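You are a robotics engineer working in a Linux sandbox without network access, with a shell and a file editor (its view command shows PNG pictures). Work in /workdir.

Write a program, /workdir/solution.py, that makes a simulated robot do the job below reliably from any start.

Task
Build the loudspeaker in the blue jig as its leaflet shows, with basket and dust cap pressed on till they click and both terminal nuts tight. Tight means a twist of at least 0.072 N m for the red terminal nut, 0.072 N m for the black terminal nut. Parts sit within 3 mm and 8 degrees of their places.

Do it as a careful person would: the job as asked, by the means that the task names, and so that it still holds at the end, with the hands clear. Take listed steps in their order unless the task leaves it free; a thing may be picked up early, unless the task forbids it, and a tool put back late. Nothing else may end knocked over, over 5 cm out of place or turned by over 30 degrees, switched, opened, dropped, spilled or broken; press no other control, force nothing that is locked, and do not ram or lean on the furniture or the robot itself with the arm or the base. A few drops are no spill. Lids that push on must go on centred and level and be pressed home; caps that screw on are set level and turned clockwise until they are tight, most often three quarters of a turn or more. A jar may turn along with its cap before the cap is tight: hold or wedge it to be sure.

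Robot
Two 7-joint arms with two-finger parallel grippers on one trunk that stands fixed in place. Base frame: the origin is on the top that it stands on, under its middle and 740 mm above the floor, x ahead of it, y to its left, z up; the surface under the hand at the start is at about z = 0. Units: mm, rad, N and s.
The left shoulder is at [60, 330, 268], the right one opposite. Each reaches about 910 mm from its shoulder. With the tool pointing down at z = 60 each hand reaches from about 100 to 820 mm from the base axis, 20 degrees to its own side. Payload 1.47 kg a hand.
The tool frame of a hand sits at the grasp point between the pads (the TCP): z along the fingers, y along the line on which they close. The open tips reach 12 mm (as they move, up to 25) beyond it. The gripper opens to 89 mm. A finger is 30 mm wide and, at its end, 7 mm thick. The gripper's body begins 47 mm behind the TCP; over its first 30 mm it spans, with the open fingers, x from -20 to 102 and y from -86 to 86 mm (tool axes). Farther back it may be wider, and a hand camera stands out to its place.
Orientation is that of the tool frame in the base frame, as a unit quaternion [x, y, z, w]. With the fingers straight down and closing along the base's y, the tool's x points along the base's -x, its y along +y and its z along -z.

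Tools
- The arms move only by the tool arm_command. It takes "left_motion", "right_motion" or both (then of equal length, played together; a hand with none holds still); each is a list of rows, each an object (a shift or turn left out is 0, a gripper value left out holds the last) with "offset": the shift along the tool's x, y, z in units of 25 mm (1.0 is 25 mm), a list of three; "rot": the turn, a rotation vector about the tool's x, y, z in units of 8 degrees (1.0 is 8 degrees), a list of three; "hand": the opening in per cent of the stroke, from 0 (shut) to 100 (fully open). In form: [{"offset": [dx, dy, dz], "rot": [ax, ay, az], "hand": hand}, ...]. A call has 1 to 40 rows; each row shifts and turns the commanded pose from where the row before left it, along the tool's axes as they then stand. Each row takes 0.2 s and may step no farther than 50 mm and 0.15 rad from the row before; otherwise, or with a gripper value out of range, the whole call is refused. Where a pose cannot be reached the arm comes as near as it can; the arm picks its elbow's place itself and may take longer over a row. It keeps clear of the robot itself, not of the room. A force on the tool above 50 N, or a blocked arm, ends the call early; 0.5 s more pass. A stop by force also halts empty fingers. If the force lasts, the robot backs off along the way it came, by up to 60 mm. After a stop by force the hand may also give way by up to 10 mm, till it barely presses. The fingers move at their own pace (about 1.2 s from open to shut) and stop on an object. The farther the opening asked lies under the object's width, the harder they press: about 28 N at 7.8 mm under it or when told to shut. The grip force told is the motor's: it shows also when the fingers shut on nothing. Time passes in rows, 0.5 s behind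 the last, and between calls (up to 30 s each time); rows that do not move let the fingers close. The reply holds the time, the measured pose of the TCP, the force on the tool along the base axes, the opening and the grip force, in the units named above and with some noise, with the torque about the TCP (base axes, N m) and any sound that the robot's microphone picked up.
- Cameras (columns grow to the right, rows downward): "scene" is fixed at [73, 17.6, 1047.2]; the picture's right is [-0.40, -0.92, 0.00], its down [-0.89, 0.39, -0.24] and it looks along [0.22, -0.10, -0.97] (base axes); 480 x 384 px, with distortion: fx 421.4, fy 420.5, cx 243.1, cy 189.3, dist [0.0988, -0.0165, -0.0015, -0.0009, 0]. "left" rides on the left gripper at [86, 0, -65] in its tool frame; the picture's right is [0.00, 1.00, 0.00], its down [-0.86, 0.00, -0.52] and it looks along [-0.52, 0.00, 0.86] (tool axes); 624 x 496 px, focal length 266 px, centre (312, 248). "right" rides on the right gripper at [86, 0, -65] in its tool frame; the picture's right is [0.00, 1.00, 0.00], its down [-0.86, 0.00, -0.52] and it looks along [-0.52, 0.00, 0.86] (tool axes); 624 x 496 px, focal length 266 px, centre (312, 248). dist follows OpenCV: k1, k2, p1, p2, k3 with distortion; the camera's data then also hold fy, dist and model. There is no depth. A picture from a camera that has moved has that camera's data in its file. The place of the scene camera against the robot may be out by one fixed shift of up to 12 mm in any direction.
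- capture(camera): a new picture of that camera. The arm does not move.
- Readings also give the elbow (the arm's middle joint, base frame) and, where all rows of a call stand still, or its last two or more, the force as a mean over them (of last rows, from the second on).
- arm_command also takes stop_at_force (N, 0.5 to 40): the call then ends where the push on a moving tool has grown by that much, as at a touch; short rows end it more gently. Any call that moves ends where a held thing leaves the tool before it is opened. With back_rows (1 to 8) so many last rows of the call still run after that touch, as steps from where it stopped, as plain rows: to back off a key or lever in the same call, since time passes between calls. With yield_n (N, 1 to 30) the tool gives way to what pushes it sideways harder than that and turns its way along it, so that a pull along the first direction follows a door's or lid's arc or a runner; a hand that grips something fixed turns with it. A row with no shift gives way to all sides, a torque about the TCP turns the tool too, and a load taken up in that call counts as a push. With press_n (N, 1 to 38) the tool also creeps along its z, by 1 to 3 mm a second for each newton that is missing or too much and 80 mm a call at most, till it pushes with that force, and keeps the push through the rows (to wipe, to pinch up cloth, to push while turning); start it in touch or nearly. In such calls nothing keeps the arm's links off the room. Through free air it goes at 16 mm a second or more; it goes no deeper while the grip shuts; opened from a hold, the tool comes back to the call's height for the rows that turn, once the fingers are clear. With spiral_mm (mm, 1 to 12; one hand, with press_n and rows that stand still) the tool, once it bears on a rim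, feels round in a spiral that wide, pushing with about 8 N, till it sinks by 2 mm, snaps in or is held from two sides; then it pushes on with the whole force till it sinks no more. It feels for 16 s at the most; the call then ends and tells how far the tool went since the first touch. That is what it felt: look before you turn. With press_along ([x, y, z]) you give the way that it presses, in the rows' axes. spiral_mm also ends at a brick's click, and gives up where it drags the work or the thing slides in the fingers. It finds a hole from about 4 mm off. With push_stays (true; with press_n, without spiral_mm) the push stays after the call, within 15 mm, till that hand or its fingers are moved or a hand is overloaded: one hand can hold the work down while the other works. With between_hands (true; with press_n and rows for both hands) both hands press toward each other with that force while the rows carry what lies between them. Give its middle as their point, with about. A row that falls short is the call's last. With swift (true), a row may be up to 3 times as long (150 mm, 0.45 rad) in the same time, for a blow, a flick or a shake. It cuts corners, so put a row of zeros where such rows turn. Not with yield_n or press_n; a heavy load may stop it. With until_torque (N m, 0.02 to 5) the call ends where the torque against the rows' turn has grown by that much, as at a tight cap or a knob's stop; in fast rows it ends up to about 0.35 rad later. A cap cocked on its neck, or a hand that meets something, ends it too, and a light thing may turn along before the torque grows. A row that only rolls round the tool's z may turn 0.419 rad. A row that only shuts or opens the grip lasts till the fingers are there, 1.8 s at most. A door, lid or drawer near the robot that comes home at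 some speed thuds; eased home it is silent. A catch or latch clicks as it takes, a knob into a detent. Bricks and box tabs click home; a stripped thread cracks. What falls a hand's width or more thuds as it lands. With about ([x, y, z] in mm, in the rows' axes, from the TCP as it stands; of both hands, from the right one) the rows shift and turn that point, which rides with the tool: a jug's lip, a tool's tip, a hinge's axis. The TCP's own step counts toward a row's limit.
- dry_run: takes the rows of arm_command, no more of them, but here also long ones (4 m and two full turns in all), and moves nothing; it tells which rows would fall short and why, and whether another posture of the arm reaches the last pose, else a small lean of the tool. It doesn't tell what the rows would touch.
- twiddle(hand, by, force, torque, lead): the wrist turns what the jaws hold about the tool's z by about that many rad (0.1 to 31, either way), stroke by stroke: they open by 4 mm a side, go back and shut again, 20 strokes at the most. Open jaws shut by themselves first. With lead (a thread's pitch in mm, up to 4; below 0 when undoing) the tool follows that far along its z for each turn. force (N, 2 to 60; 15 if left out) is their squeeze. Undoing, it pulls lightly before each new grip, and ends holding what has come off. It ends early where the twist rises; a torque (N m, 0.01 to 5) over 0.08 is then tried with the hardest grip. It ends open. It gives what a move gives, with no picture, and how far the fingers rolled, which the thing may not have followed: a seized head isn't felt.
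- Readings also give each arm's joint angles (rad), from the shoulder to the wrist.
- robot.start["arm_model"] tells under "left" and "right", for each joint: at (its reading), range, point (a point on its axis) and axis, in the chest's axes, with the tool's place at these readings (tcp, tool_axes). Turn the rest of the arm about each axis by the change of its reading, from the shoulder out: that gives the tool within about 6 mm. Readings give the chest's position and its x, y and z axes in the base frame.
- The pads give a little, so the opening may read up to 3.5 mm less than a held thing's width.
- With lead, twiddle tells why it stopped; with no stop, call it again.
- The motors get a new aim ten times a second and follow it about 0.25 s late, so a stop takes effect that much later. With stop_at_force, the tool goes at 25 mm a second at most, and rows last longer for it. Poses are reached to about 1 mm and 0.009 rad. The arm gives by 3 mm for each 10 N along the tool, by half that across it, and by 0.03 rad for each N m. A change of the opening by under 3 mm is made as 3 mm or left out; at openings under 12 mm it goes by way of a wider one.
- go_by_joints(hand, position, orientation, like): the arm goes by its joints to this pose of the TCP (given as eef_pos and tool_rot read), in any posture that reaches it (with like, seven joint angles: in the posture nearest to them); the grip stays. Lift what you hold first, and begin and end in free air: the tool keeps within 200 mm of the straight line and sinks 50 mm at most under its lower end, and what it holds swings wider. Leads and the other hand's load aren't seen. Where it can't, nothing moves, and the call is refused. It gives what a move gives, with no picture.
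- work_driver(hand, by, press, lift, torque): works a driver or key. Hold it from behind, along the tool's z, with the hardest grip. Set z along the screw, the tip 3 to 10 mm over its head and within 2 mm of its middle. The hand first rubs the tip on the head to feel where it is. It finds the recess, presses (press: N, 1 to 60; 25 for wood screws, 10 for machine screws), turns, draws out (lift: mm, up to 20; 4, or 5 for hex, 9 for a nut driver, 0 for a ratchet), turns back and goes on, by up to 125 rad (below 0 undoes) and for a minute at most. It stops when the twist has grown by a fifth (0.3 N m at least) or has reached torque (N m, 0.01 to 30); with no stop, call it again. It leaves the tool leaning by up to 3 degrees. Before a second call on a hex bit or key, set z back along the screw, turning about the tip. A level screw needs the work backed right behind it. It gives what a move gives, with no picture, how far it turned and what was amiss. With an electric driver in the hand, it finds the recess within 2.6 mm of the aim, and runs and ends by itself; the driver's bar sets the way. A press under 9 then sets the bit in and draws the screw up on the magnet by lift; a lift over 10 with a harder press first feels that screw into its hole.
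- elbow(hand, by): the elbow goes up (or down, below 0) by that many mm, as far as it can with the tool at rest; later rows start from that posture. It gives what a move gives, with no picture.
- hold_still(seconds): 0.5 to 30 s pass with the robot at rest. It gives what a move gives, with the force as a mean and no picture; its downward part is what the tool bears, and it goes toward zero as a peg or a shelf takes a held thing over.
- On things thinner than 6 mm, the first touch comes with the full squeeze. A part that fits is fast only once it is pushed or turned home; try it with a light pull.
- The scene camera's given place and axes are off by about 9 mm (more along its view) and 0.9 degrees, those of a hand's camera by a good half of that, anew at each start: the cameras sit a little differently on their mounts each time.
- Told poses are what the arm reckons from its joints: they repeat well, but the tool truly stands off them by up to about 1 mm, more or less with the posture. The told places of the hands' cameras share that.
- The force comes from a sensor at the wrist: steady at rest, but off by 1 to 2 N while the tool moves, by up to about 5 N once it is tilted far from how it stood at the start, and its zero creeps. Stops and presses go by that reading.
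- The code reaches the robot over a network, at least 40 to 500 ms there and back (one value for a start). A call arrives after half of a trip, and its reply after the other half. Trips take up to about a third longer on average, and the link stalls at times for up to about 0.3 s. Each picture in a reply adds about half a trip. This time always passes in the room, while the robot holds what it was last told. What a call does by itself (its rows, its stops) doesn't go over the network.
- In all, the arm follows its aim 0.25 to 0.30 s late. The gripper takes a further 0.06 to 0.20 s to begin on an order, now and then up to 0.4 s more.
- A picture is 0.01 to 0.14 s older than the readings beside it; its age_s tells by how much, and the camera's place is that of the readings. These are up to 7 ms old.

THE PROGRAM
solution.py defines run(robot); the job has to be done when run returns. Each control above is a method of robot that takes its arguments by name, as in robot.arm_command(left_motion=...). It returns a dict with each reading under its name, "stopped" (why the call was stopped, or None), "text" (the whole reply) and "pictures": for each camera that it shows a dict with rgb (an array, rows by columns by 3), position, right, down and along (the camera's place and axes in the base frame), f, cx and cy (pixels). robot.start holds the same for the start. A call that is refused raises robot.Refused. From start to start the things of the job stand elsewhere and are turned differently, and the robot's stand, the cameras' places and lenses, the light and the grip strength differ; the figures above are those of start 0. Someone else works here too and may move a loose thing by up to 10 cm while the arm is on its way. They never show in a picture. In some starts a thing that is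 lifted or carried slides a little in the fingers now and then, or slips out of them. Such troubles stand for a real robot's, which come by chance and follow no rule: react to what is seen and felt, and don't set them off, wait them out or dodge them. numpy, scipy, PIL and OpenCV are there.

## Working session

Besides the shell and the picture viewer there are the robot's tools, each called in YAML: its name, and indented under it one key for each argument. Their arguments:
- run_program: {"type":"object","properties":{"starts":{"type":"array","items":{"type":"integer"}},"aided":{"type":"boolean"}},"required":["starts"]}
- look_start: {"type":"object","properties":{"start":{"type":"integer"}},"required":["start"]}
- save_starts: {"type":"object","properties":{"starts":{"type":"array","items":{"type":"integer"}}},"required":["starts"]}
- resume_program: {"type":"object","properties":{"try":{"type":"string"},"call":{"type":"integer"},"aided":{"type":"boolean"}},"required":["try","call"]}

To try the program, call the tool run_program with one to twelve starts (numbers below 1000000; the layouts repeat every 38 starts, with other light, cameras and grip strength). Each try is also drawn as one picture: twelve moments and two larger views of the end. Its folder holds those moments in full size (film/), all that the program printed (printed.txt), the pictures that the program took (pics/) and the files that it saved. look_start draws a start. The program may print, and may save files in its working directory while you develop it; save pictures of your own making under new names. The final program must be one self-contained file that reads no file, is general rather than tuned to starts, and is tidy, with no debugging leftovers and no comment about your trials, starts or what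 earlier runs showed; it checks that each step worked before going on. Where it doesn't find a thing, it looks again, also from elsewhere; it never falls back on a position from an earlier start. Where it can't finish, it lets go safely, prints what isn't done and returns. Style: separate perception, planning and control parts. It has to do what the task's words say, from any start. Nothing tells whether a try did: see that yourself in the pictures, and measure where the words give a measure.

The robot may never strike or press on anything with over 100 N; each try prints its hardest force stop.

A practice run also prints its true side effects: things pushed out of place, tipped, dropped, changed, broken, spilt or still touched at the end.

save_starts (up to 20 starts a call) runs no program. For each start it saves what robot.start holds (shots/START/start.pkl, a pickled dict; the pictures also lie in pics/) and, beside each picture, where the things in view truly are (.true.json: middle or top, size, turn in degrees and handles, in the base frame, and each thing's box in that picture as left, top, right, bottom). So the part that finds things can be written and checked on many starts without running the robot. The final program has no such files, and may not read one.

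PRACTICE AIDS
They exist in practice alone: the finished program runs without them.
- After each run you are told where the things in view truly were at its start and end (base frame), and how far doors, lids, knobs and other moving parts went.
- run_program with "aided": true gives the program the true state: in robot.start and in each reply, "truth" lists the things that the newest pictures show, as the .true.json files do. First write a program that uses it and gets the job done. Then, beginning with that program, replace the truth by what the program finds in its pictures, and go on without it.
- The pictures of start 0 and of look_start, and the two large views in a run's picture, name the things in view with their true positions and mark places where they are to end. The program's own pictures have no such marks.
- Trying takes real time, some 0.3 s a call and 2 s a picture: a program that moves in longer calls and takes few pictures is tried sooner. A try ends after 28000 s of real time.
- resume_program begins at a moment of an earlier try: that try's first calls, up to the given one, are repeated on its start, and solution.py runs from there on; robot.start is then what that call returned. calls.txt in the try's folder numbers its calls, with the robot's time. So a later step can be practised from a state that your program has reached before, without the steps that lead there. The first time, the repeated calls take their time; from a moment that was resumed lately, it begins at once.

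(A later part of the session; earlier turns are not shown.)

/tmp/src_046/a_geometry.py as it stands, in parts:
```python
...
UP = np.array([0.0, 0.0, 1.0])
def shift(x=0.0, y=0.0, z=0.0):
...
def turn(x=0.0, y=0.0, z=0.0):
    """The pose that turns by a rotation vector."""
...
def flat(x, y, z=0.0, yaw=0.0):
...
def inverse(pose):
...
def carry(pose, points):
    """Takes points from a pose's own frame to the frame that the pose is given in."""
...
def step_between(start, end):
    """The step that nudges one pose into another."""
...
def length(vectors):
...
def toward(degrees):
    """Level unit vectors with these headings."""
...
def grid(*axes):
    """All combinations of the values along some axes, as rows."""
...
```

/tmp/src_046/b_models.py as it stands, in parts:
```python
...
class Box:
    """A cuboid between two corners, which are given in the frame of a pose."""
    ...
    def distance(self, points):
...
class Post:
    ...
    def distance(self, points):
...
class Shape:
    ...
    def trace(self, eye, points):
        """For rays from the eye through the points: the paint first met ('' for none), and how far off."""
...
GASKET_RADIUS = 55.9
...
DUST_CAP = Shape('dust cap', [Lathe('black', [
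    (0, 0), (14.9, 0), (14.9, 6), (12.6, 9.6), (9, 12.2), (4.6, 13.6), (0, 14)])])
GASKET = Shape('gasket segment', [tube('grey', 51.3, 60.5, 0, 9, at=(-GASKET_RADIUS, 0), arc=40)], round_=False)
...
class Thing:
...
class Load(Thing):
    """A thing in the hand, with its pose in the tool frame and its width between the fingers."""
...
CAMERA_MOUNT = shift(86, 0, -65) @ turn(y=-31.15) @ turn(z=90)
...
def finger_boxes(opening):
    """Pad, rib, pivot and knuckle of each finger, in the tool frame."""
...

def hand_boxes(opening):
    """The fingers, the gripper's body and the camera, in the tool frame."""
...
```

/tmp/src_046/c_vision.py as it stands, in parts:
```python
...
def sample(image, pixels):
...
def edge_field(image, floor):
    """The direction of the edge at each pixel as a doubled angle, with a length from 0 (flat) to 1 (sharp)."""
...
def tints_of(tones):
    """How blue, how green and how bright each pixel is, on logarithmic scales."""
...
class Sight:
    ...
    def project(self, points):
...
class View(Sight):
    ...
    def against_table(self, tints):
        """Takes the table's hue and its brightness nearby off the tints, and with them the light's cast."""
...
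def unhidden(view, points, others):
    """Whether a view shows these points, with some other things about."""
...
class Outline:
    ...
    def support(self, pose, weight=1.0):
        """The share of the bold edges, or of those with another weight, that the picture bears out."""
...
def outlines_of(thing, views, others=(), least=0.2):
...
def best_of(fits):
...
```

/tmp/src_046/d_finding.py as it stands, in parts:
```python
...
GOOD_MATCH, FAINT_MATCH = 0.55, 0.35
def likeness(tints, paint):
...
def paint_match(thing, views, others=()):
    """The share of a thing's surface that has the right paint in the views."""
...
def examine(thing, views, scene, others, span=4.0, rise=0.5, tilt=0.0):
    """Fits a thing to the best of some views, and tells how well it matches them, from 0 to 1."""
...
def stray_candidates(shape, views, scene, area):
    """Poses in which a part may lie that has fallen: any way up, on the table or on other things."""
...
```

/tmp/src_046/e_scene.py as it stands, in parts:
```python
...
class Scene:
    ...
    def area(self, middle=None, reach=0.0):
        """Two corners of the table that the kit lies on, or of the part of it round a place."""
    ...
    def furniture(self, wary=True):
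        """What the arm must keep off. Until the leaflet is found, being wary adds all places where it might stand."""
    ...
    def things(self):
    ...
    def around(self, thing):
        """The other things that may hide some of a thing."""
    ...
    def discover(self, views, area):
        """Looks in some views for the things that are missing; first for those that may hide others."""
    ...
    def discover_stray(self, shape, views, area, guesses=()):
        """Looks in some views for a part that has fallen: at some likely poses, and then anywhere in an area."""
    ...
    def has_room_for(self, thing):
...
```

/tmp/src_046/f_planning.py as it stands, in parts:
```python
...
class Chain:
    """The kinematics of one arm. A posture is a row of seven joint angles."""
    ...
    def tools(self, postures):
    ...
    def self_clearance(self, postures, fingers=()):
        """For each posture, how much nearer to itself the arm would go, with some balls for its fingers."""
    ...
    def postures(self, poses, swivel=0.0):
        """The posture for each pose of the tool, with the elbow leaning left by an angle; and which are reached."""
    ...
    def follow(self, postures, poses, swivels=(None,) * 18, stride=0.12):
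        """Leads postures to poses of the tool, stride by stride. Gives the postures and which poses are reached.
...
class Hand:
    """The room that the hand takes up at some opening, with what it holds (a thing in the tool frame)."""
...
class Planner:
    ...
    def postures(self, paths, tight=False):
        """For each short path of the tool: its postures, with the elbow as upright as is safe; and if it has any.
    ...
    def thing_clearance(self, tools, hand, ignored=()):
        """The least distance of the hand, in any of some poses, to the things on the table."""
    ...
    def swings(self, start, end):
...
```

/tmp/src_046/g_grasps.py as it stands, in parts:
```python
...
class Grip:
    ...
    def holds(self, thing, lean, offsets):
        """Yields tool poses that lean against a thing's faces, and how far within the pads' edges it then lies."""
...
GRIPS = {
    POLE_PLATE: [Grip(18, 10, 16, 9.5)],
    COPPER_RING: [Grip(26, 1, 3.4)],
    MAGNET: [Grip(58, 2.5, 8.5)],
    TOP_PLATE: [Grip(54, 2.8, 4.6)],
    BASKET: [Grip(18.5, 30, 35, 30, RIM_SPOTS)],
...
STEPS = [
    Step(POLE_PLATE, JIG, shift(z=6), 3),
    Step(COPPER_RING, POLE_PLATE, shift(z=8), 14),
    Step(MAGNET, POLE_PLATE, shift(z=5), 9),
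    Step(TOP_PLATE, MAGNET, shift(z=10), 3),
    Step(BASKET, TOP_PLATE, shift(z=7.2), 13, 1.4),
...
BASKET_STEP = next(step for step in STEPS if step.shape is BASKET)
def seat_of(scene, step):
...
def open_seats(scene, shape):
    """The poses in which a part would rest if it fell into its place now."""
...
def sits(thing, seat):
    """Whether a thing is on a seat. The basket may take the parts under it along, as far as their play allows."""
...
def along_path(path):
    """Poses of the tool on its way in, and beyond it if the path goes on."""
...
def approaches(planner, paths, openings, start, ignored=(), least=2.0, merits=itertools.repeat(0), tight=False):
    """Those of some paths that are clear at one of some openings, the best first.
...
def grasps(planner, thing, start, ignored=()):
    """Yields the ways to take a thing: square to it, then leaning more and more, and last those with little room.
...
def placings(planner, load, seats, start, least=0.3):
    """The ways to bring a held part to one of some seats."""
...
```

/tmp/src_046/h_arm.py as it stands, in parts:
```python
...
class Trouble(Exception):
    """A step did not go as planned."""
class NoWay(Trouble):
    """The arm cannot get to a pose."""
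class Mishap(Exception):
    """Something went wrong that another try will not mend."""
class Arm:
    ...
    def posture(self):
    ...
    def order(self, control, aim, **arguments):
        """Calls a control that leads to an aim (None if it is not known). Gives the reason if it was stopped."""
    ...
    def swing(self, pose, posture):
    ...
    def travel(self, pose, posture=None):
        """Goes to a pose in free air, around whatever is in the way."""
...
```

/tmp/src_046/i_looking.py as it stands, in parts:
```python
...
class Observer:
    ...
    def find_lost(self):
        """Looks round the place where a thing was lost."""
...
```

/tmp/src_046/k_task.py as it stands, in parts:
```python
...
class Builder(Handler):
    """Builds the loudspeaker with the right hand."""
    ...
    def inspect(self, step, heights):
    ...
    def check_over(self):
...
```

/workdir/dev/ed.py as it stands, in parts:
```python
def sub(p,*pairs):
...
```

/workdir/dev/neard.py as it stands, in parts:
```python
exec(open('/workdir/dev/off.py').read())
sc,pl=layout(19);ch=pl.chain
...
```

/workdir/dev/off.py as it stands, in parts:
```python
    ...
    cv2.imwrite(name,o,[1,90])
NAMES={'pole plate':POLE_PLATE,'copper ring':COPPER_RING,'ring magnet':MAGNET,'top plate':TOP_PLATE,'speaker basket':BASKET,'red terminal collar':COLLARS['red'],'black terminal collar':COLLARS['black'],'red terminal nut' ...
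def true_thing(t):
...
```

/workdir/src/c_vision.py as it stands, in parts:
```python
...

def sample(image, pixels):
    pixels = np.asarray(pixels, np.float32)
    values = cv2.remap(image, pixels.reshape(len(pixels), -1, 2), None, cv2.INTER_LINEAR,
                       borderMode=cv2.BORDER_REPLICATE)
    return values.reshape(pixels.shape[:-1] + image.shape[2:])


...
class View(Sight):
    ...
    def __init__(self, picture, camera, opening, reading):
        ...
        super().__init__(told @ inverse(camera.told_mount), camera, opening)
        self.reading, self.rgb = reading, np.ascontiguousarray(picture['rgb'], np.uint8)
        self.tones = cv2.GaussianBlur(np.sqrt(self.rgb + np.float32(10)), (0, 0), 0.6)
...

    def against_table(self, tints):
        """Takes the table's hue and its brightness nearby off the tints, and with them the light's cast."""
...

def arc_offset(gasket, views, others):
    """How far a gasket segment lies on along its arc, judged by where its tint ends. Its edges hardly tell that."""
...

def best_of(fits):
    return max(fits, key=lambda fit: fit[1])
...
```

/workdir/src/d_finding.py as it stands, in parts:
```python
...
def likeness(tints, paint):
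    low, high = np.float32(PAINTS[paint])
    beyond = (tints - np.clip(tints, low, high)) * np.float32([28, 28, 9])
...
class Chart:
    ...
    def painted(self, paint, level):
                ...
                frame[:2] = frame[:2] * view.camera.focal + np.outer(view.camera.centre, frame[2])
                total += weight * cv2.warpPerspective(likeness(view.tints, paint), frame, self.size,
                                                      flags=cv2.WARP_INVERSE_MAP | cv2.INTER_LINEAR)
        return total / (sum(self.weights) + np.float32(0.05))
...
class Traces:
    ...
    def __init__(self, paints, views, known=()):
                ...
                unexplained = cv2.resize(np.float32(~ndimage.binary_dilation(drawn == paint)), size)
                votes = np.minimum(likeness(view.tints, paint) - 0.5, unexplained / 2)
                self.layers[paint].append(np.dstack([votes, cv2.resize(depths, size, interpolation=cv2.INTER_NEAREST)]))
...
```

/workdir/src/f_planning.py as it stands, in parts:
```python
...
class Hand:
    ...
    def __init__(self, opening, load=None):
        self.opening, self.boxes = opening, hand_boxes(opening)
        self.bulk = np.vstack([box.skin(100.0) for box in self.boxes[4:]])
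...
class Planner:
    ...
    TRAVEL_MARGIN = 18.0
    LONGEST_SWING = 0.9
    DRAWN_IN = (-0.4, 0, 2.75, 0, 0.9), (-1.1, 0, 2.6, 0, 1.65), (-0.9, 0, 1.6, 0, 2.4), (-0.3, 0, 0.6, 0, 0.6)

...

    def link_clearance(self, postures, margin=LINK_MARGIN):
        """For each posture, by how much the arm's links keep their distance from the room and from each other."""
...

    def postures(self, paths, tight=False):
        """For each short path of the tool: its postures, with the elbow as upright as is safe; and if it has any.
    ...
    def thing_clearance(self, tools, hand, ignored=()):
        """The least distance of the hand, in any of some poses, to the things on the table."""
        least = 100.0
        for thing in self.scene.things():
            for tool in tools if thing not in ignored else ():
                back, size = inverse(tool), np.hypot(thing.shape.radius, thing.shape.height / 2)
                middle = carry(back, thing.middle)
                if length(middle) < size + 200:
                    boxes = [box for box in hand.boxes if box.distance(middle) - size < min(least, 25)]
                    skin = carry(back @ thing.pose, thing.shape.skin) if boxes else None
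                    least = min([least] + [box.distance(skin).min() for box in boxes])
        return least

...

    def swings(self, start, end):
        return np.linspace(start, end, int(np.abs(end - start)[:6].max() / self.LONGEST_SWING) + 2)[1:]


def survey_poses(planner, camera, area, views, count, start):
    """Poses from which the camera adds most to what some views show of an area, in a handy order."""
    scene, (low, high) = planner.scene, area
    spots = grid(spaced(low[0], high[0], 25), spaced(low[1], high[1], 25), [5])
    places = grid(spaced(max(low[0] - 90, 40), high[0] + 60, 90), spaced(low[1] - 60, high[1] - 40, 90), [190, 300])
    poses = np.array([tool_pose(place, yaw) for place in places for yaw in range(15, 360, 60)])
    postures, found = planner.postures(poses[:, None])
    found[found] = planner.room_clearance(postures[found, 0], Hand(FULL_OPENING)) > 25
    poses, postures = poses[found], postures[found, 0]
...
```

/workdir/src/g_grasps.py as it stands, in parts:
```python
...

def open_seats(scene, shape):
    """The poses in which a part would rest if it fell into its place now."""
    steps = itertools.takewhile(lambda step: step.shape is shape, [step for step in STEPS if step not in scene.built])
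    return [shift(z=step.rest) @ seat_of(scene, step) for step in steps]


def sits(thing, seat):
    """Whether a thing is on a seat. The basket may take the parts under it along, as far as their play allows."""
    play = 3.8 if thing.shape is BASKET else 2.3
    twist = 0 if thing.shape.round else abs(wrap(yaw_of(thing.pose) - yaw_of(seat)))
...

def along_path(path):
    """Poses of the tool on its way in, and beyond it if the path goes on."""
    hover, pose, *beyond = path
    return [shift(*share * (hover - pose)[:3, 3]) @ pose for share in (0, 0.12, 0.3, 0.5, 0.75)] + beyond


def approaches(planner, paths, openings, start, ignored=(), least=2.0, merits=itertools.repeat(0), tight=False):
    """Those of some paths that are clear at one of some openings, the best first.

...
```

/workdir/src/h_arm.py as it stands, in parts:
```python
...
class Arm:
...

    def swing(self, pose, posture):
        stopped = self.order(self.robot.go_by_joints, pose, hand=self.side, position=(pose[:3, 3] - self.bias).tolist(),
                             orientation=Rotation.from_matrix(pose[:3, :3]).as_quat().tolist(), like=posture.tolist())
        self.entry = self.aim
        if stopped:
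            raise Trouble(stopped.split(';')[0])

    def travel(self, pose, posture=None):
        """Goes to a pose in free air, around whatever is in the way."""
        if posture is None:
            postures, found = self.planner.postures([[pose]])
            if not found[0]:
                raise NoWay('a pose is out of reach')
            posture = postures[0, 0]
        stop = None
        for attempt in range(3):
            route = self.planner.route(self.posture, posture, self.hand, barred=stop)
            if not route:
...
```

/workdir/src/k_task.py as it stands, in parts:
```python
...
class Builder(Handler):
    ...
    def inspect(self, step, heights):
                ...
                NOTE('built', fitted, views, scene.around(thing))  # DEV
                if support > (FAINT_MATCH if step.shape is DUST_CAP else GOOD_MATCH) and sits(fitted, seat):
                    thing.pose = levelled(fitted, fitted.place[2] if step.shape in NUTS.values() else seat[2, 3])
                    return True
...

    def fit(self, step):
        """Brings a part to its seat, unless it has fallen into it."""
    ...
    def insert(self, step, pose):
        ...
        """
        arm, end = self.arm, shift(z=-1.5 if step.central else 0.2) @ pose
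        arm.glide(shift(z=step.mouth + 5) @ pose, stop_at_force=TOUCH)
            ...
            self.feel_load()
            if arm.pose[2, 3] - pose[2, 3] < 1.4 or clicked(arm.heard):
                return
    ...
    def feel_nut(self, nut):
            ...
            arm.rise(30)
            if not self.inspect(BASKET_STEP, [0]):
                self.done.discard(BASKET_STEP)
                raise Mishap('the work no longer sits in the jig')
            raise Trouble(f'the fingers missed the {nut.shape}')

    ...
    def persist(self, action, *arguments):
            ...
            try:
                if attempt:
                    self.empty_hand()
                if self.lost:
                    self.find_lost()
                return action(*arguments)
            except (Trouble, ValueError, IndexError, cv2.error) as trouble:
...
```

```bash
cd /workdir; cat > /tmp/a.py <<'E'
exec(open('/workdir/dev/off.py').read())
def evenness(gasket,views,others):
    top=np.vstack([radius*toward(np.arange(-36.,37,3))-GASKET_RADIUS*toward(0.)+GASKET.height*UP for radius in (GASKET_RADIUS-2,GASKET_RADIUS+2)])
    top=carry(gasket.pose,top);out=[]
    for v in views:
        seen=unhidden(v,top,others)
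        if seen.sum()>5:
            t=sample(v.tints,v.project(top[seen]))/[.08,.08,.4]
            out.append(np.exp(-length(t-np.median(t,0))**2))
    return np.concatenate(out).mean() if out else 0
R=[]
for d in sorted(glob.glob('runs/0[34][2468]_*/rec.pkl')):
    try: r=Rec(d.split('/')[1])
    except Exception: continue
    for tag,name,pose,vs,m,o in r.notes:
        if tag=='built' and name=='gasket segment':
            t=Thing(GASKET,pose);O=[Thing(SH[a],b) for a,b in o];V=r.V(vs)
            sup=[round(x.support(pose),2) for x in outlines_of(t,V,O)]
            R.append((round(evenness(t,V,O),2),round(paint_match(t,V,O),2),sup,d[5:17],vs))
R.sort()
for x in R[:14]: print(str(x).replace('np.float64','').replace('np.float32',''))
print(len(R));R.sort(key=lambda x:x[1])
for x in R[:8]: print(str(x).replace('np.float64','').replace('np.float32',''))
R.sort(key=lambda x:x[2][-1])
print()
for x in R[:12]: print(str(x).replace('np.float64','').replace('np.float32',''))
E
python /tmp/a.py
```

```text
((0.23), 0.19, [(0.74), (0.42)], '046_start116', [142, 143])
((0.5), 0.06, [(0.31), (0.46)], '046_start117', [192, 193])
((0.58), 0.06, [(0.11), (0.38)], '046_start117', [206, 207])
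((0.61), 0.08, [(0.35), (0.43), (0.12)], '046_start117', [192, 193, 194])
((0.69), 0.05, [(0.23), (0.4), (0.12), (0.15)], '046_start117', [192, 193, 194, 195])
((0.71), 0.1, [(0.11), (0.48), (0.14), (0.19)], '046_start117', [206, 207, 208, 209])
((0.72), 0.06, [(0.12), (0.5), (0.16)], '046_start117', [206, 207, 208])
((0.8), 0.7, [(0.48), (0.78)], '038_start83/', [184, 185])
((0.8), 0.72, [(0.68), (0.76)], '042_start107', [180, 181])
((0.8), 0.75, [(0.84), (0.7)], '046_start115', [145, 146])
((0.81), 0.52, [(0.92), (0.78)], '046_start116', [140, 141])
((0.81), 0.79, [(0.79), (0.87)], '042_start111', [152, 153])
((0.81), 0.83, [(0.71), (0.78)], '034_start97/', [146, 147])
((0.82), 0.61, [(0.93), (0.68)], '046_start114', [157, 158])
214
((0.69), 0.05, [(0.23), (0.4), (0.12), (0.15)], '046_start117', [192, 193, 194, 195])
((0.5), 0.06, [(0.31), (0.46)], '046_start117', [192, 193])
((0.58), 0.06, [(0.11), (0.38)], '046_start117', [206, 207])
((0.72), 0.06, [(0.12), (0.5), (0.16)], '046_start117', [206, 207, 208])
((0.61), 0.08, [(0.35), (0.43), (0.12)], '046_start117', [192, 193, 194])
((0.71), 0.1, [(0.11), (0.48), (0.14), (0.19)], '046_start117', [206, 207, 208, 209])
((0.23), 0.19, [(0.74), (0.42)], '046_start116', [142, 143])
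((0.96), 0.34, [(0.68), (0.74)], '038_start102', [113, 114])

((0.61), 0.08, [(0.35), (0.43), (0.12)], '046_start117', [192, 193, 194])
((0.69), 0.05, [(0.23), (0.4), (0.12), (0.15)], '046_start117', [192, 193, 194, 195])
((0.72), 0.06, [(0.12), (0.5), (0.16)], '046_start117', [206, 207, 208])
((0.71), 0.1, [(0.11), (0.48), (0.14), (0.19)], '046_start117', [206, 207, 208, 209])
((0.58), 0.06, [(0.11), (0.38)], '046_start117', [206, 207])
((0.23), 0.19, [(0.74), (0.42)], '046_start116', [142, 143])
((0.5), 0.06, [(0.31), (0.46)], '046_start117', [192, 193])
((0.86), 0.71, [(0.78), (0.53)], '034_start97/', [129, 130])
((0.98), 0.66, [(0.71), (0.54)], '034_start97/', [150, 151])
((0.94), 0.79, [(0.91), (0.54)], '042_start110', [147, 148])
((0.91), 0.63, [(0.87), (0.56)], '042_start112', [149, 150])
((0.97), 0.84, [(0.65), (0.56)], '042_start92/', [206, 207])
```

```bash
cd /workdir; cat > /tmp/p.py <<'E'
exec(open('/workdir/dev/ed.py').read())
sub('b_', ('def hand_boxes(opening):',None), '''# The gripper's body and the camera, in the tool frame.
HAND_BODY = [Box('white', (-34, -54, -150), (34, 54, -47)), Box('black', (-58, -18, -125), (-30, 18, -80)),
             Box('black', (-14, -14, -30), (14, 14, 0), CAMERA_MOUNT)]


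''')
sub('c_', '''def sample(image, pixels):
    pixels = np.asarray(pixels, np.float32)
    values = cv2.remap(image, pixels.reshape(len(pixels), -1, 2), None, cv2.INTER_LINEAR,
                       borderMode=cv2.BORDER_REPLICATE)
    return values.reshape(pixels.shape[:-1] + image.shape[2:])
''','''def packed(image):
    """An image of values between -20 and 20, as whole numbers that take half the memory."""
    return np.int16(np.rint(1600 * image))


def unpacked(values):
    return values / np.float32(1600) if values.dtype == np.int16 else values


def sample(image, pixels):
    pixels = np.asarray(pixels, np.float32)
    values = cv2.remap(image, pixels.reshape(len(pixels), -1, 2), None, cv2.INTER_LINEAR,
                       borderMode=cv2.BORDER_REPLICATE)
    return unpacked(values).reshape(pixels.shape[:-1] + image.shape[2:])
''',
("        self.reading, self.rgb =","    def against_table"),'''        tones = cv2.GaussianBlur(np.sqrt(np.ascontiguousarray(picture['rgb'], np.float32) + 10), (0, 0), 0.6)
        self.reading, self.grain = reading, float(np.median(length(np.diff(tones[::4], axis=1)))) + 0.015
        self.tones, self.edges = packed(tones), packed(edge_field(tones, 2.5 * self.grain))
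        self.tints = packed(self.against_table(tints_of(tones)))
        self.rgb = np.ascontiguousarray(picture['rgb'], np.uint8)  # DEV

''',
("def arc_offset(","def best_of"),'''def along_top(angles):
    """Points along the middle of a gasket segment's top face."""
    return GASKET_RADIUS * (toward(angles) - toward(0.0)) + (GASKET.height - 0.5) * UP


def alike_in_tint(view, points, typical):
    """How much each of some points has the same tint, in a view, as the typical ones among them."""
    tints = sample(view.tints, view.project(points)) / [0.08, 0.08, 0.4]
    return np.exp(-length(tints - np.median(tints[typical], 0)) ** 2)


def arc_offset(gasket, views, others):
    """How far a gasket segment lies on along its arc, judged by where its tint ends. Its edges hardly tell that."""
    angles, offsets = np.arange(20, 60.1, 0.5), np.arange(-10, 10.1, 0.5)
    scores = -0.2 * np.abs(offsets)
    for view, side in itertools.product(views, (1, -1)):
        track = along_top(side * angles)
        seen = unhidden(view, carry(gasket.pose, track), others)
        alike = alike_in_tint(view, carry(gasket.pose, track), (angles > 26) & (angles < 34))
        if seen[(angles > 26) & (angles < 48)].all() and alike[angles < 32].mean() > 0.7:
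            met = GASKET.trace(carry(inverse(gasket.pose), view.eye), track)[0] != ''
            weights = np.where(angles <= 40, 1, met / 2)
            scores += np.correlate(np.pad(seen * (alike - 0.5), len(offsets) // 2), weights)[::side]
    return offsets[scores.argmax()]


def evenly_tinted(gasket, views, others):
    """Whether a gasket segment has one tint from end to end. Its edges alone may be mixed up with the basket's."""
    track = carry(gasket.pose, along_top(np.arange(-36.0, 37, 2)))
    shown = [(view, track[unhidden(view, track, others)]) for view in views]
    alike = [alike_in_tint(view, points, slice(None)) for view, points in shown if len(points) > 3]
    return bool(alike) and np.concatenate(alike).mean() > 0.62


''')
sub('d_', "likeness(view.tints, paint), frame, self.size,\n","likeness(unpacked(view.tints), paint), frame, self.size,\n",
"likeness(view.tints, paint) - 0.5","likeness(unpacked(view.tints), paint) - 0.5")
sub('f_', "opening, hand_boxes(opening)","opening, finger_boxes(opening) + HAND_BODY",
'''        """The least distance of the hand, in any of some poses, to the things on the table."""
        least = 100.0
        for thing in self.scene.things():
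''','''        """The least distance of the hand, in any of some poses, to the things on the table.

        The hand's body gives the work in the jig a wider berth.
        """
        least = 100.0
        for thing in self.scene.things():
            berth = 0 if thing in self.scene.loose else 6
''',
"[box.distance(skin).min() for box in boxes])\n        return least","[box.distance(skin).min() - berth * (box in HAND_BODY) for box in boxes])\n        return least",
("    def swings(self","def survey_poses"),'''    def swings(self, start, end):
        """The postures that cut a leg into swings. The elbow runs ahead in each, so they are short near the room."""
        swept = np.linspace(start, end, 5)[1:-1]
        ahead = swept + 25 * (self.chain.follow(swept + (end - swept) / 50, self.chain.tools(swept))[0] - swept)
        if self.furniture_clearance(ahead).min() < self.LINK_MARGIN:
            count = np.abs(end - start).max() / self.SHORT_SWING
        else:
            count = np.abs(end - start)[:6].max() / self.LONG_SWING
        return np.linspace(start, end, int(count) + 2)[1:]


''',
"    LONGEST_SWING = 0.9\n","    SHORT_SWING, LONG_SWING = 0.5, 0.9\n",
("    def link_clearance(","    def postures(self, paths"),'''    def furniture_clearance(self, postures):
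        """For each posture, the distance of the arm's links to the room."""
        balls, radii = self.chain.balls(postures, Chain.BALLS), Chain.BALLS[:, 4]
        return np.min([(block.distance(balls) - radii).min(1) for block in self.scene.furniture()], 0)

    def link_clearance(self, postures, margin=LINK_MARGIN):
        """For each posture, by how much the arm's links keep their distance from the room and from each other."""
        return np.minimum(self.furniture_clearance(postures) - margin, self.chain.self_clearance(postures))

''')
sub('g_', ("def along_path(","def approaches("),'''def along_path(path):
    """Poses of the tool on its way in; and, if the path goes on, along it and on the way out."""
    ends = [(path[1], path[0]), (path[-2], path[-1])][:len(path) - 1]
    shares = 0, 0.12, 0.25, 0.4, 0.55, 0.7, 0.85
    return [shift(*share * (hover - pose)[:3, 3]) @ pose for pose, hover in ends for share in shares] + list(path[2:])


''')
sub('h_', ("    def swing(self","    def travel("),'''    def swing(self, pose, posture):
        """Goes to a pose by the joints. An arm that is blocked on the way goes back."""
        def go(pose, posture):
            stopped = self.order(self.robot.go_by_joints, pose, hand=self.side, like=posture.tolist(),
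                                 position=(pose[:3, 3] - self.bias).tolist(),
                                 orientation=Rotation.from_matrix(pose[:3, :3]).as_quat().tolist())
            self.entry = self.aim
            return stopped

        start, stopped = (self.aim, self.posture), go(pose, posture)
        if stopped and 'blocked' in stopped:
            go(*start)
            raise NoWay('the arm was blocked')
        if stopped:
            raise Trouble(stopped.split(';')[0])

''')
sub('k_', '''                if support > (FAINT_MATCH if step.shape is DUST_CAP else GOOD_MATCH) and sits(fitted, seat):
''','''                if (support > (FAINT_MATCH if step.shape is DUST_CAP else GOOD_MATCH) and sits(fitted, seat)
                        and (step.shape is not GASKET or evenly_tinted(fitted, views, scene.around(thing)))):
''',
'''            if not self.inspect(BASKET_STEP, [0]):
                self.done.discard(BASKET_STEP)
                raise Mishap('the work no longer sits in the jig')
''','''            self.check_work()
''',
'''        if not self.inspect(BASKET_STEP, [0]):
            self.done.discard(BASKET_STEP)

''','''        self.check_work()

''',
"    def fit(self, step):",'''    def check_work(self):
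        """Makes sure that the basket, once it is on, still sits right in the jig."""
        if BASKET_STEP in self.done and not self.inspect(BASKET_STEP, [0]):
            self.done.discard(BASKET_STEP)
            raise Mishap('the work no longer sits in the jig')

    def fit(self, step):''',
'''                if attempt:
                    self.empty_hand()
                if self.lost:
                    self.find_lost()
''','''                if attempt or self.scene.load:
                    self.empty_hand()
                if self.lost:
                    self.find_lost()
                elif attempt > 1:
                    self.check_work()
''')
E
python /tmp/p.py; grep -n "^class Box" -B2 -A8 src/b_models.py; ./mk.sh; cat > /tmp/a.py <<'E'
exec(open('/workdir/dev/off.py').read())
R=[]
for d in sorted(glob.glob('runs/04[26]_*/rec.pkl')):
    r=Rec(d.split('/')[1])
    for tag,name,pose,vs,m,o in r.notes:
        if tag=='built' and name=='gasket segment' and not evenly_tinted(Thing(GASKET,pose),r.V(vs),[Thing(SH[a],b) for a,b in o]): print(d,vs)
r=Rec('046_start116')
for step in STEPS[-4:]:
    P=r.planner();del P.scene.built[step];seat=shift(z=1.5)@seat_of(P.scene,step);g=Thing(GASKET,flat(330,-420))
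    print([(np.round((inverse(p)@g.pose)[:2,3]).tolist(),len(placings(P,Load(GASKET,inverse(p)@g.pose,10.5),[seat],r.last['q']))) for p,_ in GRIPS[GASKET][0].holds(g,0,[0,9,-9])])
sc=r.scene();g=sc.built.pop(STEPS[-4]);sc.disturbed.add(GASKET)
sc.discover(r.V(range(141,149)),sc.area(g.middle,150))
sc.discover_stray(GASKET,r.V(range(141,149)),sc.area(g.middle,150),open_seats(sc,GASKET))
t=[t for t in sc.loose if t.shape is GASKET]
if t:
    tile([draw(v,t[0],sc.around(t[0]),300,40) for v in r.V(range(141,149))],4)
    P.scene=sc;print([(g.lean,g.easy,g.opening,g.width) for g in itertools.islice(grasps(P,t[0],r.last['q']),5)])
E
python /tmp/a.py
```

```text
57-
58-
59:class Box:
60-    """A cuboid between two corners, which are given in the frame of a pose."""
61-
62-    def __init__(self, paint, low, high, pose=np.eye(4)):
63-        self.paint = paint
64-        self.half = np.abs(np.subtract(high, low)) / 2
65-        self.pose = pose @ shift(*np.add(low, high) / 2)
66-
67-    def contains(self, points):
runs/046_start116/rec.pkl [142, 143]
runs/046_start117/rec.pkl [192, 193]
runs/046_start117/rec.pkl [206, 207]
[([0.0, 1.0], 0), ([9.0, 1.0], 0), ([-9.0, 1.0], 0), ([0.0, -1.0], 0), ([9.0, -1.0], 0), ([-9.0, -1.0], 0), ([-38.0, -8.0], 0), ([-29.0, -8.0], 1), ([-47.0, -8.0], 0), ([38.0, 8.0], 0), ([47.0, 8.0], 0), ([29.0, 8.0], 1), ([38.0, -8.0], 0), ([47.0, -8.0], 0), ([29.0, -8.0], 1), ([-38.0, 8.0], 0), ([-29.0, 8.0], 1), ([-47.0, 8.0], 0)]
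[([0.0, 1.0], 1), ([9.0, 1.0], 1), ([-9.0, 1.0], 1), ([0.0, -1.0], 1), ([9.0, -1.0], 1), ([-9.0, -1.0], 1), ([-38.0, -8.0], 0), ([-29.0, -8.0], 1), ([-47.0, -8.0], 0), ([38.0, 8.0], 0), ([47.0, 8.0], 0), ([29.0, 8.0], 1), ([38.0, -8.0], 0), ([47.0, -8.0], 0), ([29.0, -8.0], 1), ([-38.0, 8.0], 0), ([-29.0, 8.0], 1), ([-47.0, 8.0], 0)]
[([0.0, 1.0], 1), ([9.0, 1.0], 1), ([-9.0, 1.0], 1), ([0.0, -1.0], 1), ([9.0, -1.0], 1), ([-9.0, -1.0], 1), ([-38.0, -8.0], 0), ([-29.0, -8.0], 1), ([-47.0, -8.0], 0), ([38.0, 8.0], 0), ([47.0, 8.0], 0), ([29.0, 8.0], 1), ([38.0, -8.0], 0), ([47.0, -8.0], 0), ([29.0, -8.0], 1), ([-38.0, 8.0], 0), ([-29.0, 8.0], 1), ([-47.0, 8.0], 0)]
[([0.0, 1.0], 1), ([9.0, 1.0], 1), ([-9.0, 1.0], 1), ([0.0, -1.0], 1), ([9.0, -1.0], 1), ([-9.0, -1.0], 1), ([-38.0, -8.0], 0), ([-29.0, -8.0], 1), ([-47.0, -8.0], 0), ([38.0, 8.0], 0), ([47.0, 8.0], 0), ([29.0, 8.0], 1), ([38.0, -8.0], 0), ([47.0, -8.0], 0), ([29.0, -8.0], 1), ([-38.0, 8.0], 0), ([-29.0, 8.0], 1), ([-47.0, 8.0], 0)]
```

```bash
cd /workdir; cat > /tmp/a.py <<'E'
exec(open('/workdir/dev/off.py').read())
r=Rec('046_start116');P=r.planner();sc=P.scene
g=sc.built.pop(STEPS[-4]);sc.disturbed.add(GASKET);V=r.V(range(141,149))
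seat=open_seats(sc,GASKET)[0];t0=time.time();F=[]
for inward,tw in grid((0,8,16),(-24,-12,0,12,24)):
    t=Thing(GASKET,seat@shift(-inward,0,3)@turn(z=tw));f,m=examine(t,V,sc,sc.around(t),3,3,12);F.append((f,m))
    print(inward,tw,step_between(seat,f.pose).round(1),round(m,2),round(paint_match(f,V,sc.around(t)),2),evenly_tinted(f,V,sc.around(t)),sc.has_room_for(f))
print(time.time()-t0)
for t in stray_candidates(GASKET,V,sc,sc.area(g.middle,150)):
    f,m=examine(t,V,sc,sc.around(t),3,3,12)
    if m>.3: print('stray',step_between(seat,f.pose).round(1),round(m,2))
f=best_of(F)[0];sc.loose.append(f)
tile([draw(v,f,sc.around(f),300,40) for v in V],4)
print([(g.lean,g.easy,g.opening,g.width) for g in itertools.islice(grasps(P,f,r.last['q']),5)])
E
python /tmp/a.py
```

```text
0.0 -24.0 [ -3.6   8.3   0.9   0.4  23.8 -23.4] 0.16 0.19 False True
0.0 -12.0 [ 4.1 -4.6  0.6  8.   2.2 -4.4] 0.19 0.21 False True
0.0 0.0 [ 4.9  2.3  1.2 10.2 -9.2 -1.5] 0.33 0.32 False True
0.0 12.0 [ 8.  -5.7  1.8  1.1  0.5 22.6] 0.84 0.46 True True
0.0 24.0 [  7.4  -8.   -3.4   3.8 -30.6  34. ] 0.33 0.33 False False
8.0 -24.0 [  8.    4.1   3.1   8.3  -5.1 -18.8] 0.1 0.17 False True
8.0 -12.0 [  6.5  -0.9  -1.6  -7.  -15.9  -2.6] 0.19 0.19 False False
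8.0 0.0 [ 6.4 -4.   2.   0.5 -3.4 -0.6] 0.18 0.19 False True
8.0 12.0 [ 8.  -5.7  1.8  1.1  0.5 22.6] 0.84 0.46 True True
8.0 24.0 [ 8.  -5.7  1.8  1.1  0.5 22.6] 0.83 0.46 True True
16.0 -24.0 [ 10.5   0.5   6.2  11.    8.9 -17.1] 0.1 0.18 False True
16.0 -12.0 [11.  -3.9  5.5 -1.8 19.7 -9.7] 0.11 0.18 False True
16.0 0.0 [10.8  2.2  3.6 -5.4  6.7  2.5] 0.17 0.25 False True
16.0 12.0 [11.7 -4.3  4.1 -7.6  6.8 10. ] 0.24 0.28 False True
16.0 24.0 [20.6 -6.2  5.  -5.  -0.1 28.6] 0.15 0.19 True True
6.369103908538818
[(0, np.True_, 17.5, 10.5), (0, np.True_, 17.5, 10.5), (8, np.True_, 17.5, 10.5), (8, np.True_, 17.5, 10.5), (8, np.True_, 17.5, 10.5)]
```

View /workdir/v/a.jpg

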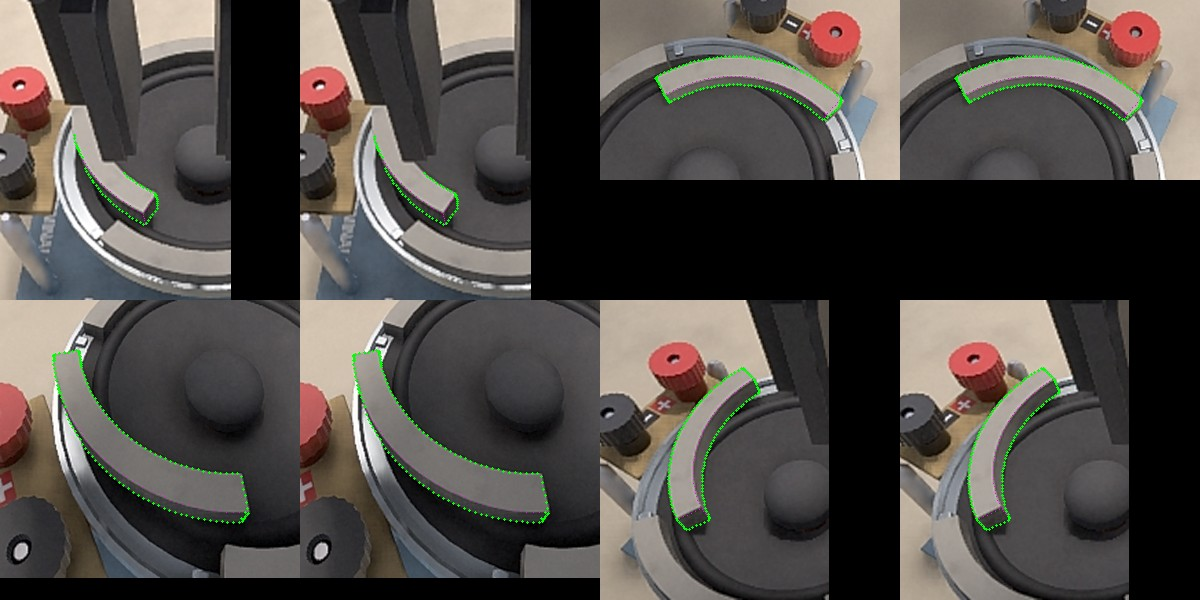

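```bash
cd /workdir; cat > /tmp/p.py <<'E'
exec(open('/workdir/dev/ed.py').read())
sub('g_', ("def open_seats(","def sits("),'''def open_seats(scene, shape):
    """The poses in which a part would rest if it fell into its place now. A gasket segment may also lie askew there."""
    steps = itertools.takewhile(lambda step: step.shape is shape, [step for step in STEPS if step not in scene.built])
    seats = [shift(z=step.rest) @ seat_of(scene, step) for step in steps]
    askew = grid((0, 8, 16, 25), range(-36, 37, 12)) if shape is GASKET and seats else []
    return seats + [seats[0] @ flat(-inward, 0, 3, twist) for inward, twist in askew]


''')
sub('k_', "shift(z=-1.5 if step.central else 0.2) @ pose","shift(z=-1.5 if step.central else 1.0) @ pose",
"if arm.pose[2, 3] - pose[2, 3] < 1.4 or clicked","if arm.pose[2, 3] - pose[2, 3] < (1.4 if step.central else 2.0) or clicked")
E
python /tmp/p.py; cat dev/x1.py; cat > /tmp/e1.py <<'E'

def experiment(robot):
    b=Builder(robot);restore(b,_pk.load(open('/workdir/runs/046_start116/rec.pkl','rb'))['states'][782]);b.arm.aim=b.arm.entry=b.arm.pose
    b.done=set(STEPS);b.check_over();b.persist(b.withdraw);print(len(b.done))
E
./mk.sh /tmp/e1.py
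```

```text
def resume(robot,run,n=None):
    b=Builder.__new__(Builder);R=_pk.load(open(f'/workdir/runs/{run}/rec.pkl','rb'))
    if 'right' not in robot.start.get('pictures',{}) or 'arm_model' not in robot.start:
        print('  start keys',list(robot.start));s0=_pk.load(open(f"/workdir/shots/{int(run.split('start')[1].split('_')[0])%38}/start.pkl",'rb'));robot.start={**s0,**robot.start,'pictures':{'right':R['shots'][0]}}
    b.__init__(robot);restore(b,R['states'][n or max(R['states'])]);b.arm.aim=b.arm.pose;return b
```

```bash
cd /workdir; cat > /tmp/e1.py <<'E'

def experiment(robot):
    b=resume(robot,'046_start116',782);b.arm.entry=b.arm.pose
    b.done=set(STEPS);b.check_over();b.persist(b.withdraw);print(len(b.done))
E
./mk.sh dev/x1.py /tmp/e1.py
```

```text
(no output)
```

resume_program:
  try: "046_start116"
  call: 782

```text
start 116: the program crashed; ended at 3682 s after 1102 calls; force stops 0; side effects: none; picture: runs/048_start116/film.png
truly, at the start (base frame, mm): pole plate middle [156.0, -130.0, 11.0], turned 93.0 degrees; copper ring middle [471.0, -254.0, 3.0], turned 30.0 degrees; ring magnet middle [127.0, -21.0, 6.0], turned -160.0 degrees; top plate middle [459.0, -385.0, 6.0], turned 89.0 degrees; red terminal collar middle [386.0, -428.0, 4.0], turned -14.0 degrees; black terminal collar middle [496.0, -295.0, 4.0], turned -169.0 degrees; yellow spider middle [274.0, -399.0, 4.0], turned -90.0 degrees; speaker cone middle [439.0, -534.0, 24.0], turned 0.0 degrees; gasket segment middle [284.0, -493.0, 5.0], turned -179.0 degrees; gasket segment middle [198.0, -276.0, 5.0], turned 144.0 degrees; gasket segment middle [310.0, -548.0, 5.0], turned -9.0 degrees; speaker basket middle [448.0, 29.0, 29.0], turned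 170.0 degrees; red terminal nut middle [239.0, -147.0, 6.0], turned 157.0 degrees; black terminal nut middle [510.0, -203.0, 6.0], turned -145.0 degrees; dust cap middle [347.0, -358.0, 7.0], turned -137.0 degrees; cone stand middle [490.0, -480.0, 12.0], turned -90.0 degrees
truly, at the end (base frame, mm): copper ring middle [385.0, -236.0, 17.0], turned 31.0 degrees; ring magnet middle [385.0, -236.0, 17.0], turned 153.0 degrees; top plate middle [386.0, -236.0, 26.0], turned 103.0 degrees; red terminal collar middle [308.0, -217.0, 71.0], turned 103.0 degrees; black terminal collar middle [308.0, -252.0, 71.0], turned 129.0 degrees; yellow spider middle [386.0, -236.0, 44.0], turned -30.0 degrees; speaker cone middle [386.0, -236.0, 47.0], turned 17.0 degrees; gasket segment middle [388.0, -186.0, 73.0], turned -2.0 degrees; gasket segment middle [435.0, -238.0, 73.0], turned -91.0 degrees; gasket segment middle [385.0, -286.0, 73.0], turned 179.0 degrees; gasket segment middle [334.0, -380.0, 5.0], turned 77.0 degrees; speaker basket middle [373.0, -236.0, 57.0], turned -91.0 degrees; red terminal nut middle [308.0, -217.0, 81.0], turned 74.0 degrees; black terminal nut middle [307.0, -253.0, 81.0], turned 115.0 degrees; dust cap middle [386.0, -236.0, 66.0], turned -109.0 degrees; cone stand middle [490.0, -480.0, 12.0], turned -90.0 degrees
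Trouble: the gasket segment does not sit right.
Trouble: no grip suits the gasket segment.
Trouble: no grip suits the gasket segment.
Trouble: no grip suits the gasket segment.
Trouble: no grip suits the gasket segment.
Trouble: no grip suits the gasket segment.
Trouble: no grip suits the gasket segment.
Trouble: no grip suits the gasket segment.
Trouble: it is not clear how the gasket segment lies.
Trouble: it is not clear how the gasket segment lies.
Trouble: it is not clear how the gasket segment lies.
Trouble: it is not clear how the gasket segment lies.
cpu 375
Traceback (most recent call last):
  File "solution.py", line 2603, in run
    try: (globals().get('experiment') or _run)(spy)
         ~~~~~~~~~~~~~~~~~~~~~~~~~~~~~~~~~~~~~^^^^^
  File "solution.py", line 2614, in experiment
    b.done=set(STEPS);b.check_over();b.persist(b.withdraw);print(len(b.done))
                      ~~~~~~~~~~~~^^
  File "solution.py", line 2498, in check_over
    self.persist(self.do, step)
    ~~~~~~~~~~~~^^^^^^^^^^^^^^^
  File "solution.py", line 2516, in persist
    raise Mishap('too many tries failed')
<run_path>.Mishap: too many tries failed
```

```bash
cd /workdir; ./pr 048_start116 130 > /tmp/o.txt; head -34 /tmp/o.txt; echo ...; tail -16 /tmp/o.txt
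```

```text
--- gasket segment 1489.2 0
basket [1.2 -0.5 28 1.1 -0.4 -1.9] 0.87
built gasket segment [3.7 -1.9 0.8 -0.4 1.4 3.6] 0.63 False
basket [1.2 -1 27.8 0.3 -1 -1.6] 0.86
built gasket segment [-0.8 -7.1 -1.1 0.4 -1.5 1.9] 0.56 False
basket [1.2 -1.2 27.7 -0.6 -0.9 -1.1] 0.88
built gasket segment [3.5 3.4 0.1 2.4 -1.2 -3.8] 0.56 False
Trouble: the gasket segment does not sit right.
found gasket segment [350 -227 67.] 13 0.61
--- gasket segment 1548.7 36
locate gasket segment [0.4 0.2 0.1 -2.5 0.4 -0.5] [350.8 -226.9 66.9] 0.71
down gasket segment lean 16 10.5 9.6 False [-0.4 0.1 -0.1 -0.2 -0.1 -0.3]
grip [0.2 -0.1 0 -0.2 0.3 1.5] 0.97
load 9.3 [0 0.1 0] 0.1
aside [335 -415 29.] 0 [-0.1 0.1 -0.2]
locate gasket segment [0.1 0 -1.1 0 0 -0.1] [330.1 -372 -1.1] 0.84
down gasket segment lean 0 10.5 12.1 False [0.4 0 -0.1 0.2 0 0.2]
grip [0.7 -0.1 0 0 0 -1.6] 0.91
load 12.1 [-0.1 0 0 0 0 -0.1] 0.1
aside [331 -372 29.] 0 [0.2 -0.2 -1.4 0 -0.2 0.1]
locate gasket segment [-0.3 0.1 -1 0 0 -0.4] [329.7 -371.9 -1] 0.86
down gasket segment lean 0 10.5 12.1 False [-0.5 0 0 0.1 -0.1 0]
grip [0.2 -0.1 0] 0.89
load 12.1 [-0.1 0.1 0 0 0 -0.1] 0.1
aside [331 -372 29.] 0 [0.1 0 -0.8 0.1 0.1 0.1]
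locate gasket segment [-0.4 0.7 -0.9 0 0 -0.5] [329.6 -371.3 -0.9] 0.84
down gasket segment lean 0 10.5 12.1 False [-0.4 0.2 0.3 0.1 0.1 0.2]
grip [0.3 -0.1 0 0 0 -0.9] 0.88
load 12.1 [-0.1 0.1 0 0 0 -0.1] 0.1
aside [331 -372 29.] 0 [-0.3 -0.1 -0.6 0 0 -0.2]
locate gasket segment [-0.3 0.8 -0.7 0 0 -0.9] [329.7 -371.2 -0.7] 0.85
down gasket segment lean 0 10.5 12.1 False [-0.4 -0.2 -0.2 0.2 0.1 0]
grip [0.8 -0.1 0 0 0 -0.6] 0.89
load 12.1 [-0.1 0.1 0 0 0 -0.1] 0.1
...
locate gasket segment [0.2 0.6 0.5 -4.6 -3.4 -5.1] [330.8 -372.3 -1.8] 0.55
locate gasket segment [-1.1 -2 -0.3 1.8 4.6 0.3] [329.7 -374.3 -2.2] 0.57
locate gasket segment [0.9 1.6 0 -3.6 -1.8 -1] [330.5 -372.7 -2.2] 0.59
Trouble: it is not clear how the gasket segment lies.
built basket [-0.4 -1.6 -0.2 -0.4 -0.2 -1.6] 0.9 True
--- gasket segment 3604.6 1053
locate gasket segment [-2.6 -8.9 0 3 3 7.4] [327.9 -381.6 -2.2] 0.63
locate gasket segment [0.6 3.8 -1.2 -3.4 0.5 -2.9] [328.5 -377.9 -3.4] 0.66
locate gasket segment [2.1 4.7 0.8 -1.8 -4 -4.9] [330.6 -373.2 -2.6] 0.63
Trouble: it is not clear how the gasket segment lies.
built basket [-0.6 -1.7 -0.2 -0.3 -0.2 -1.4] 0.89 True
--- gasket segment 3647.4 1081
locate gasket segment [-1 -1 0.4 6.1 1.9 1.1] [329.6 -374.3 -2.1] 0.61
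locate gasket segment [1.3 1.6 -0.4 -3.9 -2.3 -1] [330.9 -372.7 -2.6] 0.57
locate gasket segment [-2.7 -5.6 1.1 6.3 4.7 7.7] [328.2 -378.3 -1.5] 0.61
Trouble: it is not clear how the gasket segment lies.
```

```bash
cd /workdir; grep -n -m1 -B14 "not clear" /tmp/o.txt; cat > /tmp/a.py <<'E'
exec(open('/workdir/dev/off.py').read())
r=Rec('048_start116')
N=[n for n in r.notes if n[0]=='locate'];N=N[-14:-11]+N[-1:]
tile([draw(r.v(i),Thing(SH[name],pose),[],380,25,f'{i}') for tag,name,pose,vs,m,o in N for i in vs],4)
P=r.planner(100);step=STEPS[-4];seat=shift(z=1.5)@seat_of(P.scene,step);g=Thing(GASKET,flat(330,-420))
for p,_ in GRIPS[GASKET][0].holds(g,0,[0,9,-9,12,-12]):
    h=inverse(p)@g.pose
    if h[0,3]>=0: print(h[:2,3].round(),[(t.shape.name,round(c,1)) for t in P.scene.things() for c in [P.thing_clearance([seat@inverse(h)],Hand(14.5),[o for o in P.scene.things() if o is not t])] if c<2])
E
python /tmp/a.py | sed 's/np.float64//g'
```

```text
251-aside [331 -372 29.] 0 [-0.4 -0.1 -1 0.1 -0.1 0.1]
252-locate gasket segment [-0.8 -0.3 -1.8 0.2 0.6 -0.2] [329.2 -372.3 -1.8] 0.87
253-down gasket segment lean 0 10.5 12.1 False [-0.6 -0.3 -0.9 0 -0.3 -0.1]
254-grip [-0.7 -0.5 0 0 0 -0.4] 0.88
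255-load 12.1 [0 0.1 0 0 0 -0.2] 0.1
256-aside [331 -373 29.] 0 [-0.4 -0.2 -1.5 0 0.1 0.2]
257-locate gasket segment [-1.1 -0.7 -2 -1.3 2.4 -0.3] [328.9 -372.7 -2] 0.77
258-down gasket segment lean 0 10.5 12.1 False [-1.1 -0.4 -1.2 0.1 -0.1 -0.1]
259-grip [-0.2 -0.9 0 0.1 0.1 -1.6] 0.82
260-load 12.1 [-0.3 -0.1 0 0 0 -0.1] 0.2
261-aside [331 -372 31.] 0 [-0.4 -0.3 -1.5 0.1 0 -0.2]
262-locate gasket segment [-3.4 -1.1 1.2 0.6 18.8 -1.1] [326.6 -373.1 1.2] 0.76
263-locate gasket segment [1.3 -0.4 -5.3 2.8 -18 0] [327.9 -373.6 -4.2] 0.84
264-locate gasket segment [-0.6 0.1 5.6 -4.9 15 0.2] [327.3 -373.5 1.5] 0.72
265:Trouble: it is not clear how the gasket segment lies.
[0. 1.] [('black collar', (0.8)), ('red nut', (-0.4)), ('black nut', (-1.3))]
[9. 1.] [('basket', (0.4)), ('red collar', (1.9)), ('red nut', (-3.0))]
[12.  1.] [('basket', (0.4)), ('red collar', (1.9)), ('red nut', (-3.0))]
[ 0. -1.] [('black collar', (0.8)), ('red nut', (-0.4)), ('black nut', (-1.3))]
[ 9. -1.] [('basket', (0.7)), ('black collar', (0.6)), ('black nut', (-2.9))]
[12. -1.] [('basket', (0.7)), ('black collar', (0.6)), ('black nut', (-2.9))]
[38.  8.] [('gasket segment', (-1.4))]
[47.  8.] [('gasket segment', (-3.3))]
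[29.  8.] []
[50.  8.] [('gasket segment', (-3.3))]
[26.  8.] [('black collar', (0.8)), ('black nut', (0.2))]
[38. -8.] [('gasket segment', (-1.9))]
[47. -8.] [('gasket segment', (-3.0))]
[29. -8.] [('red nut', (1.0))]
[50. -8.] [('gasket segment', (-3.5))]
[26. -8.] [('red collar', (1.7)), ('red nut', (-0.6))]
```

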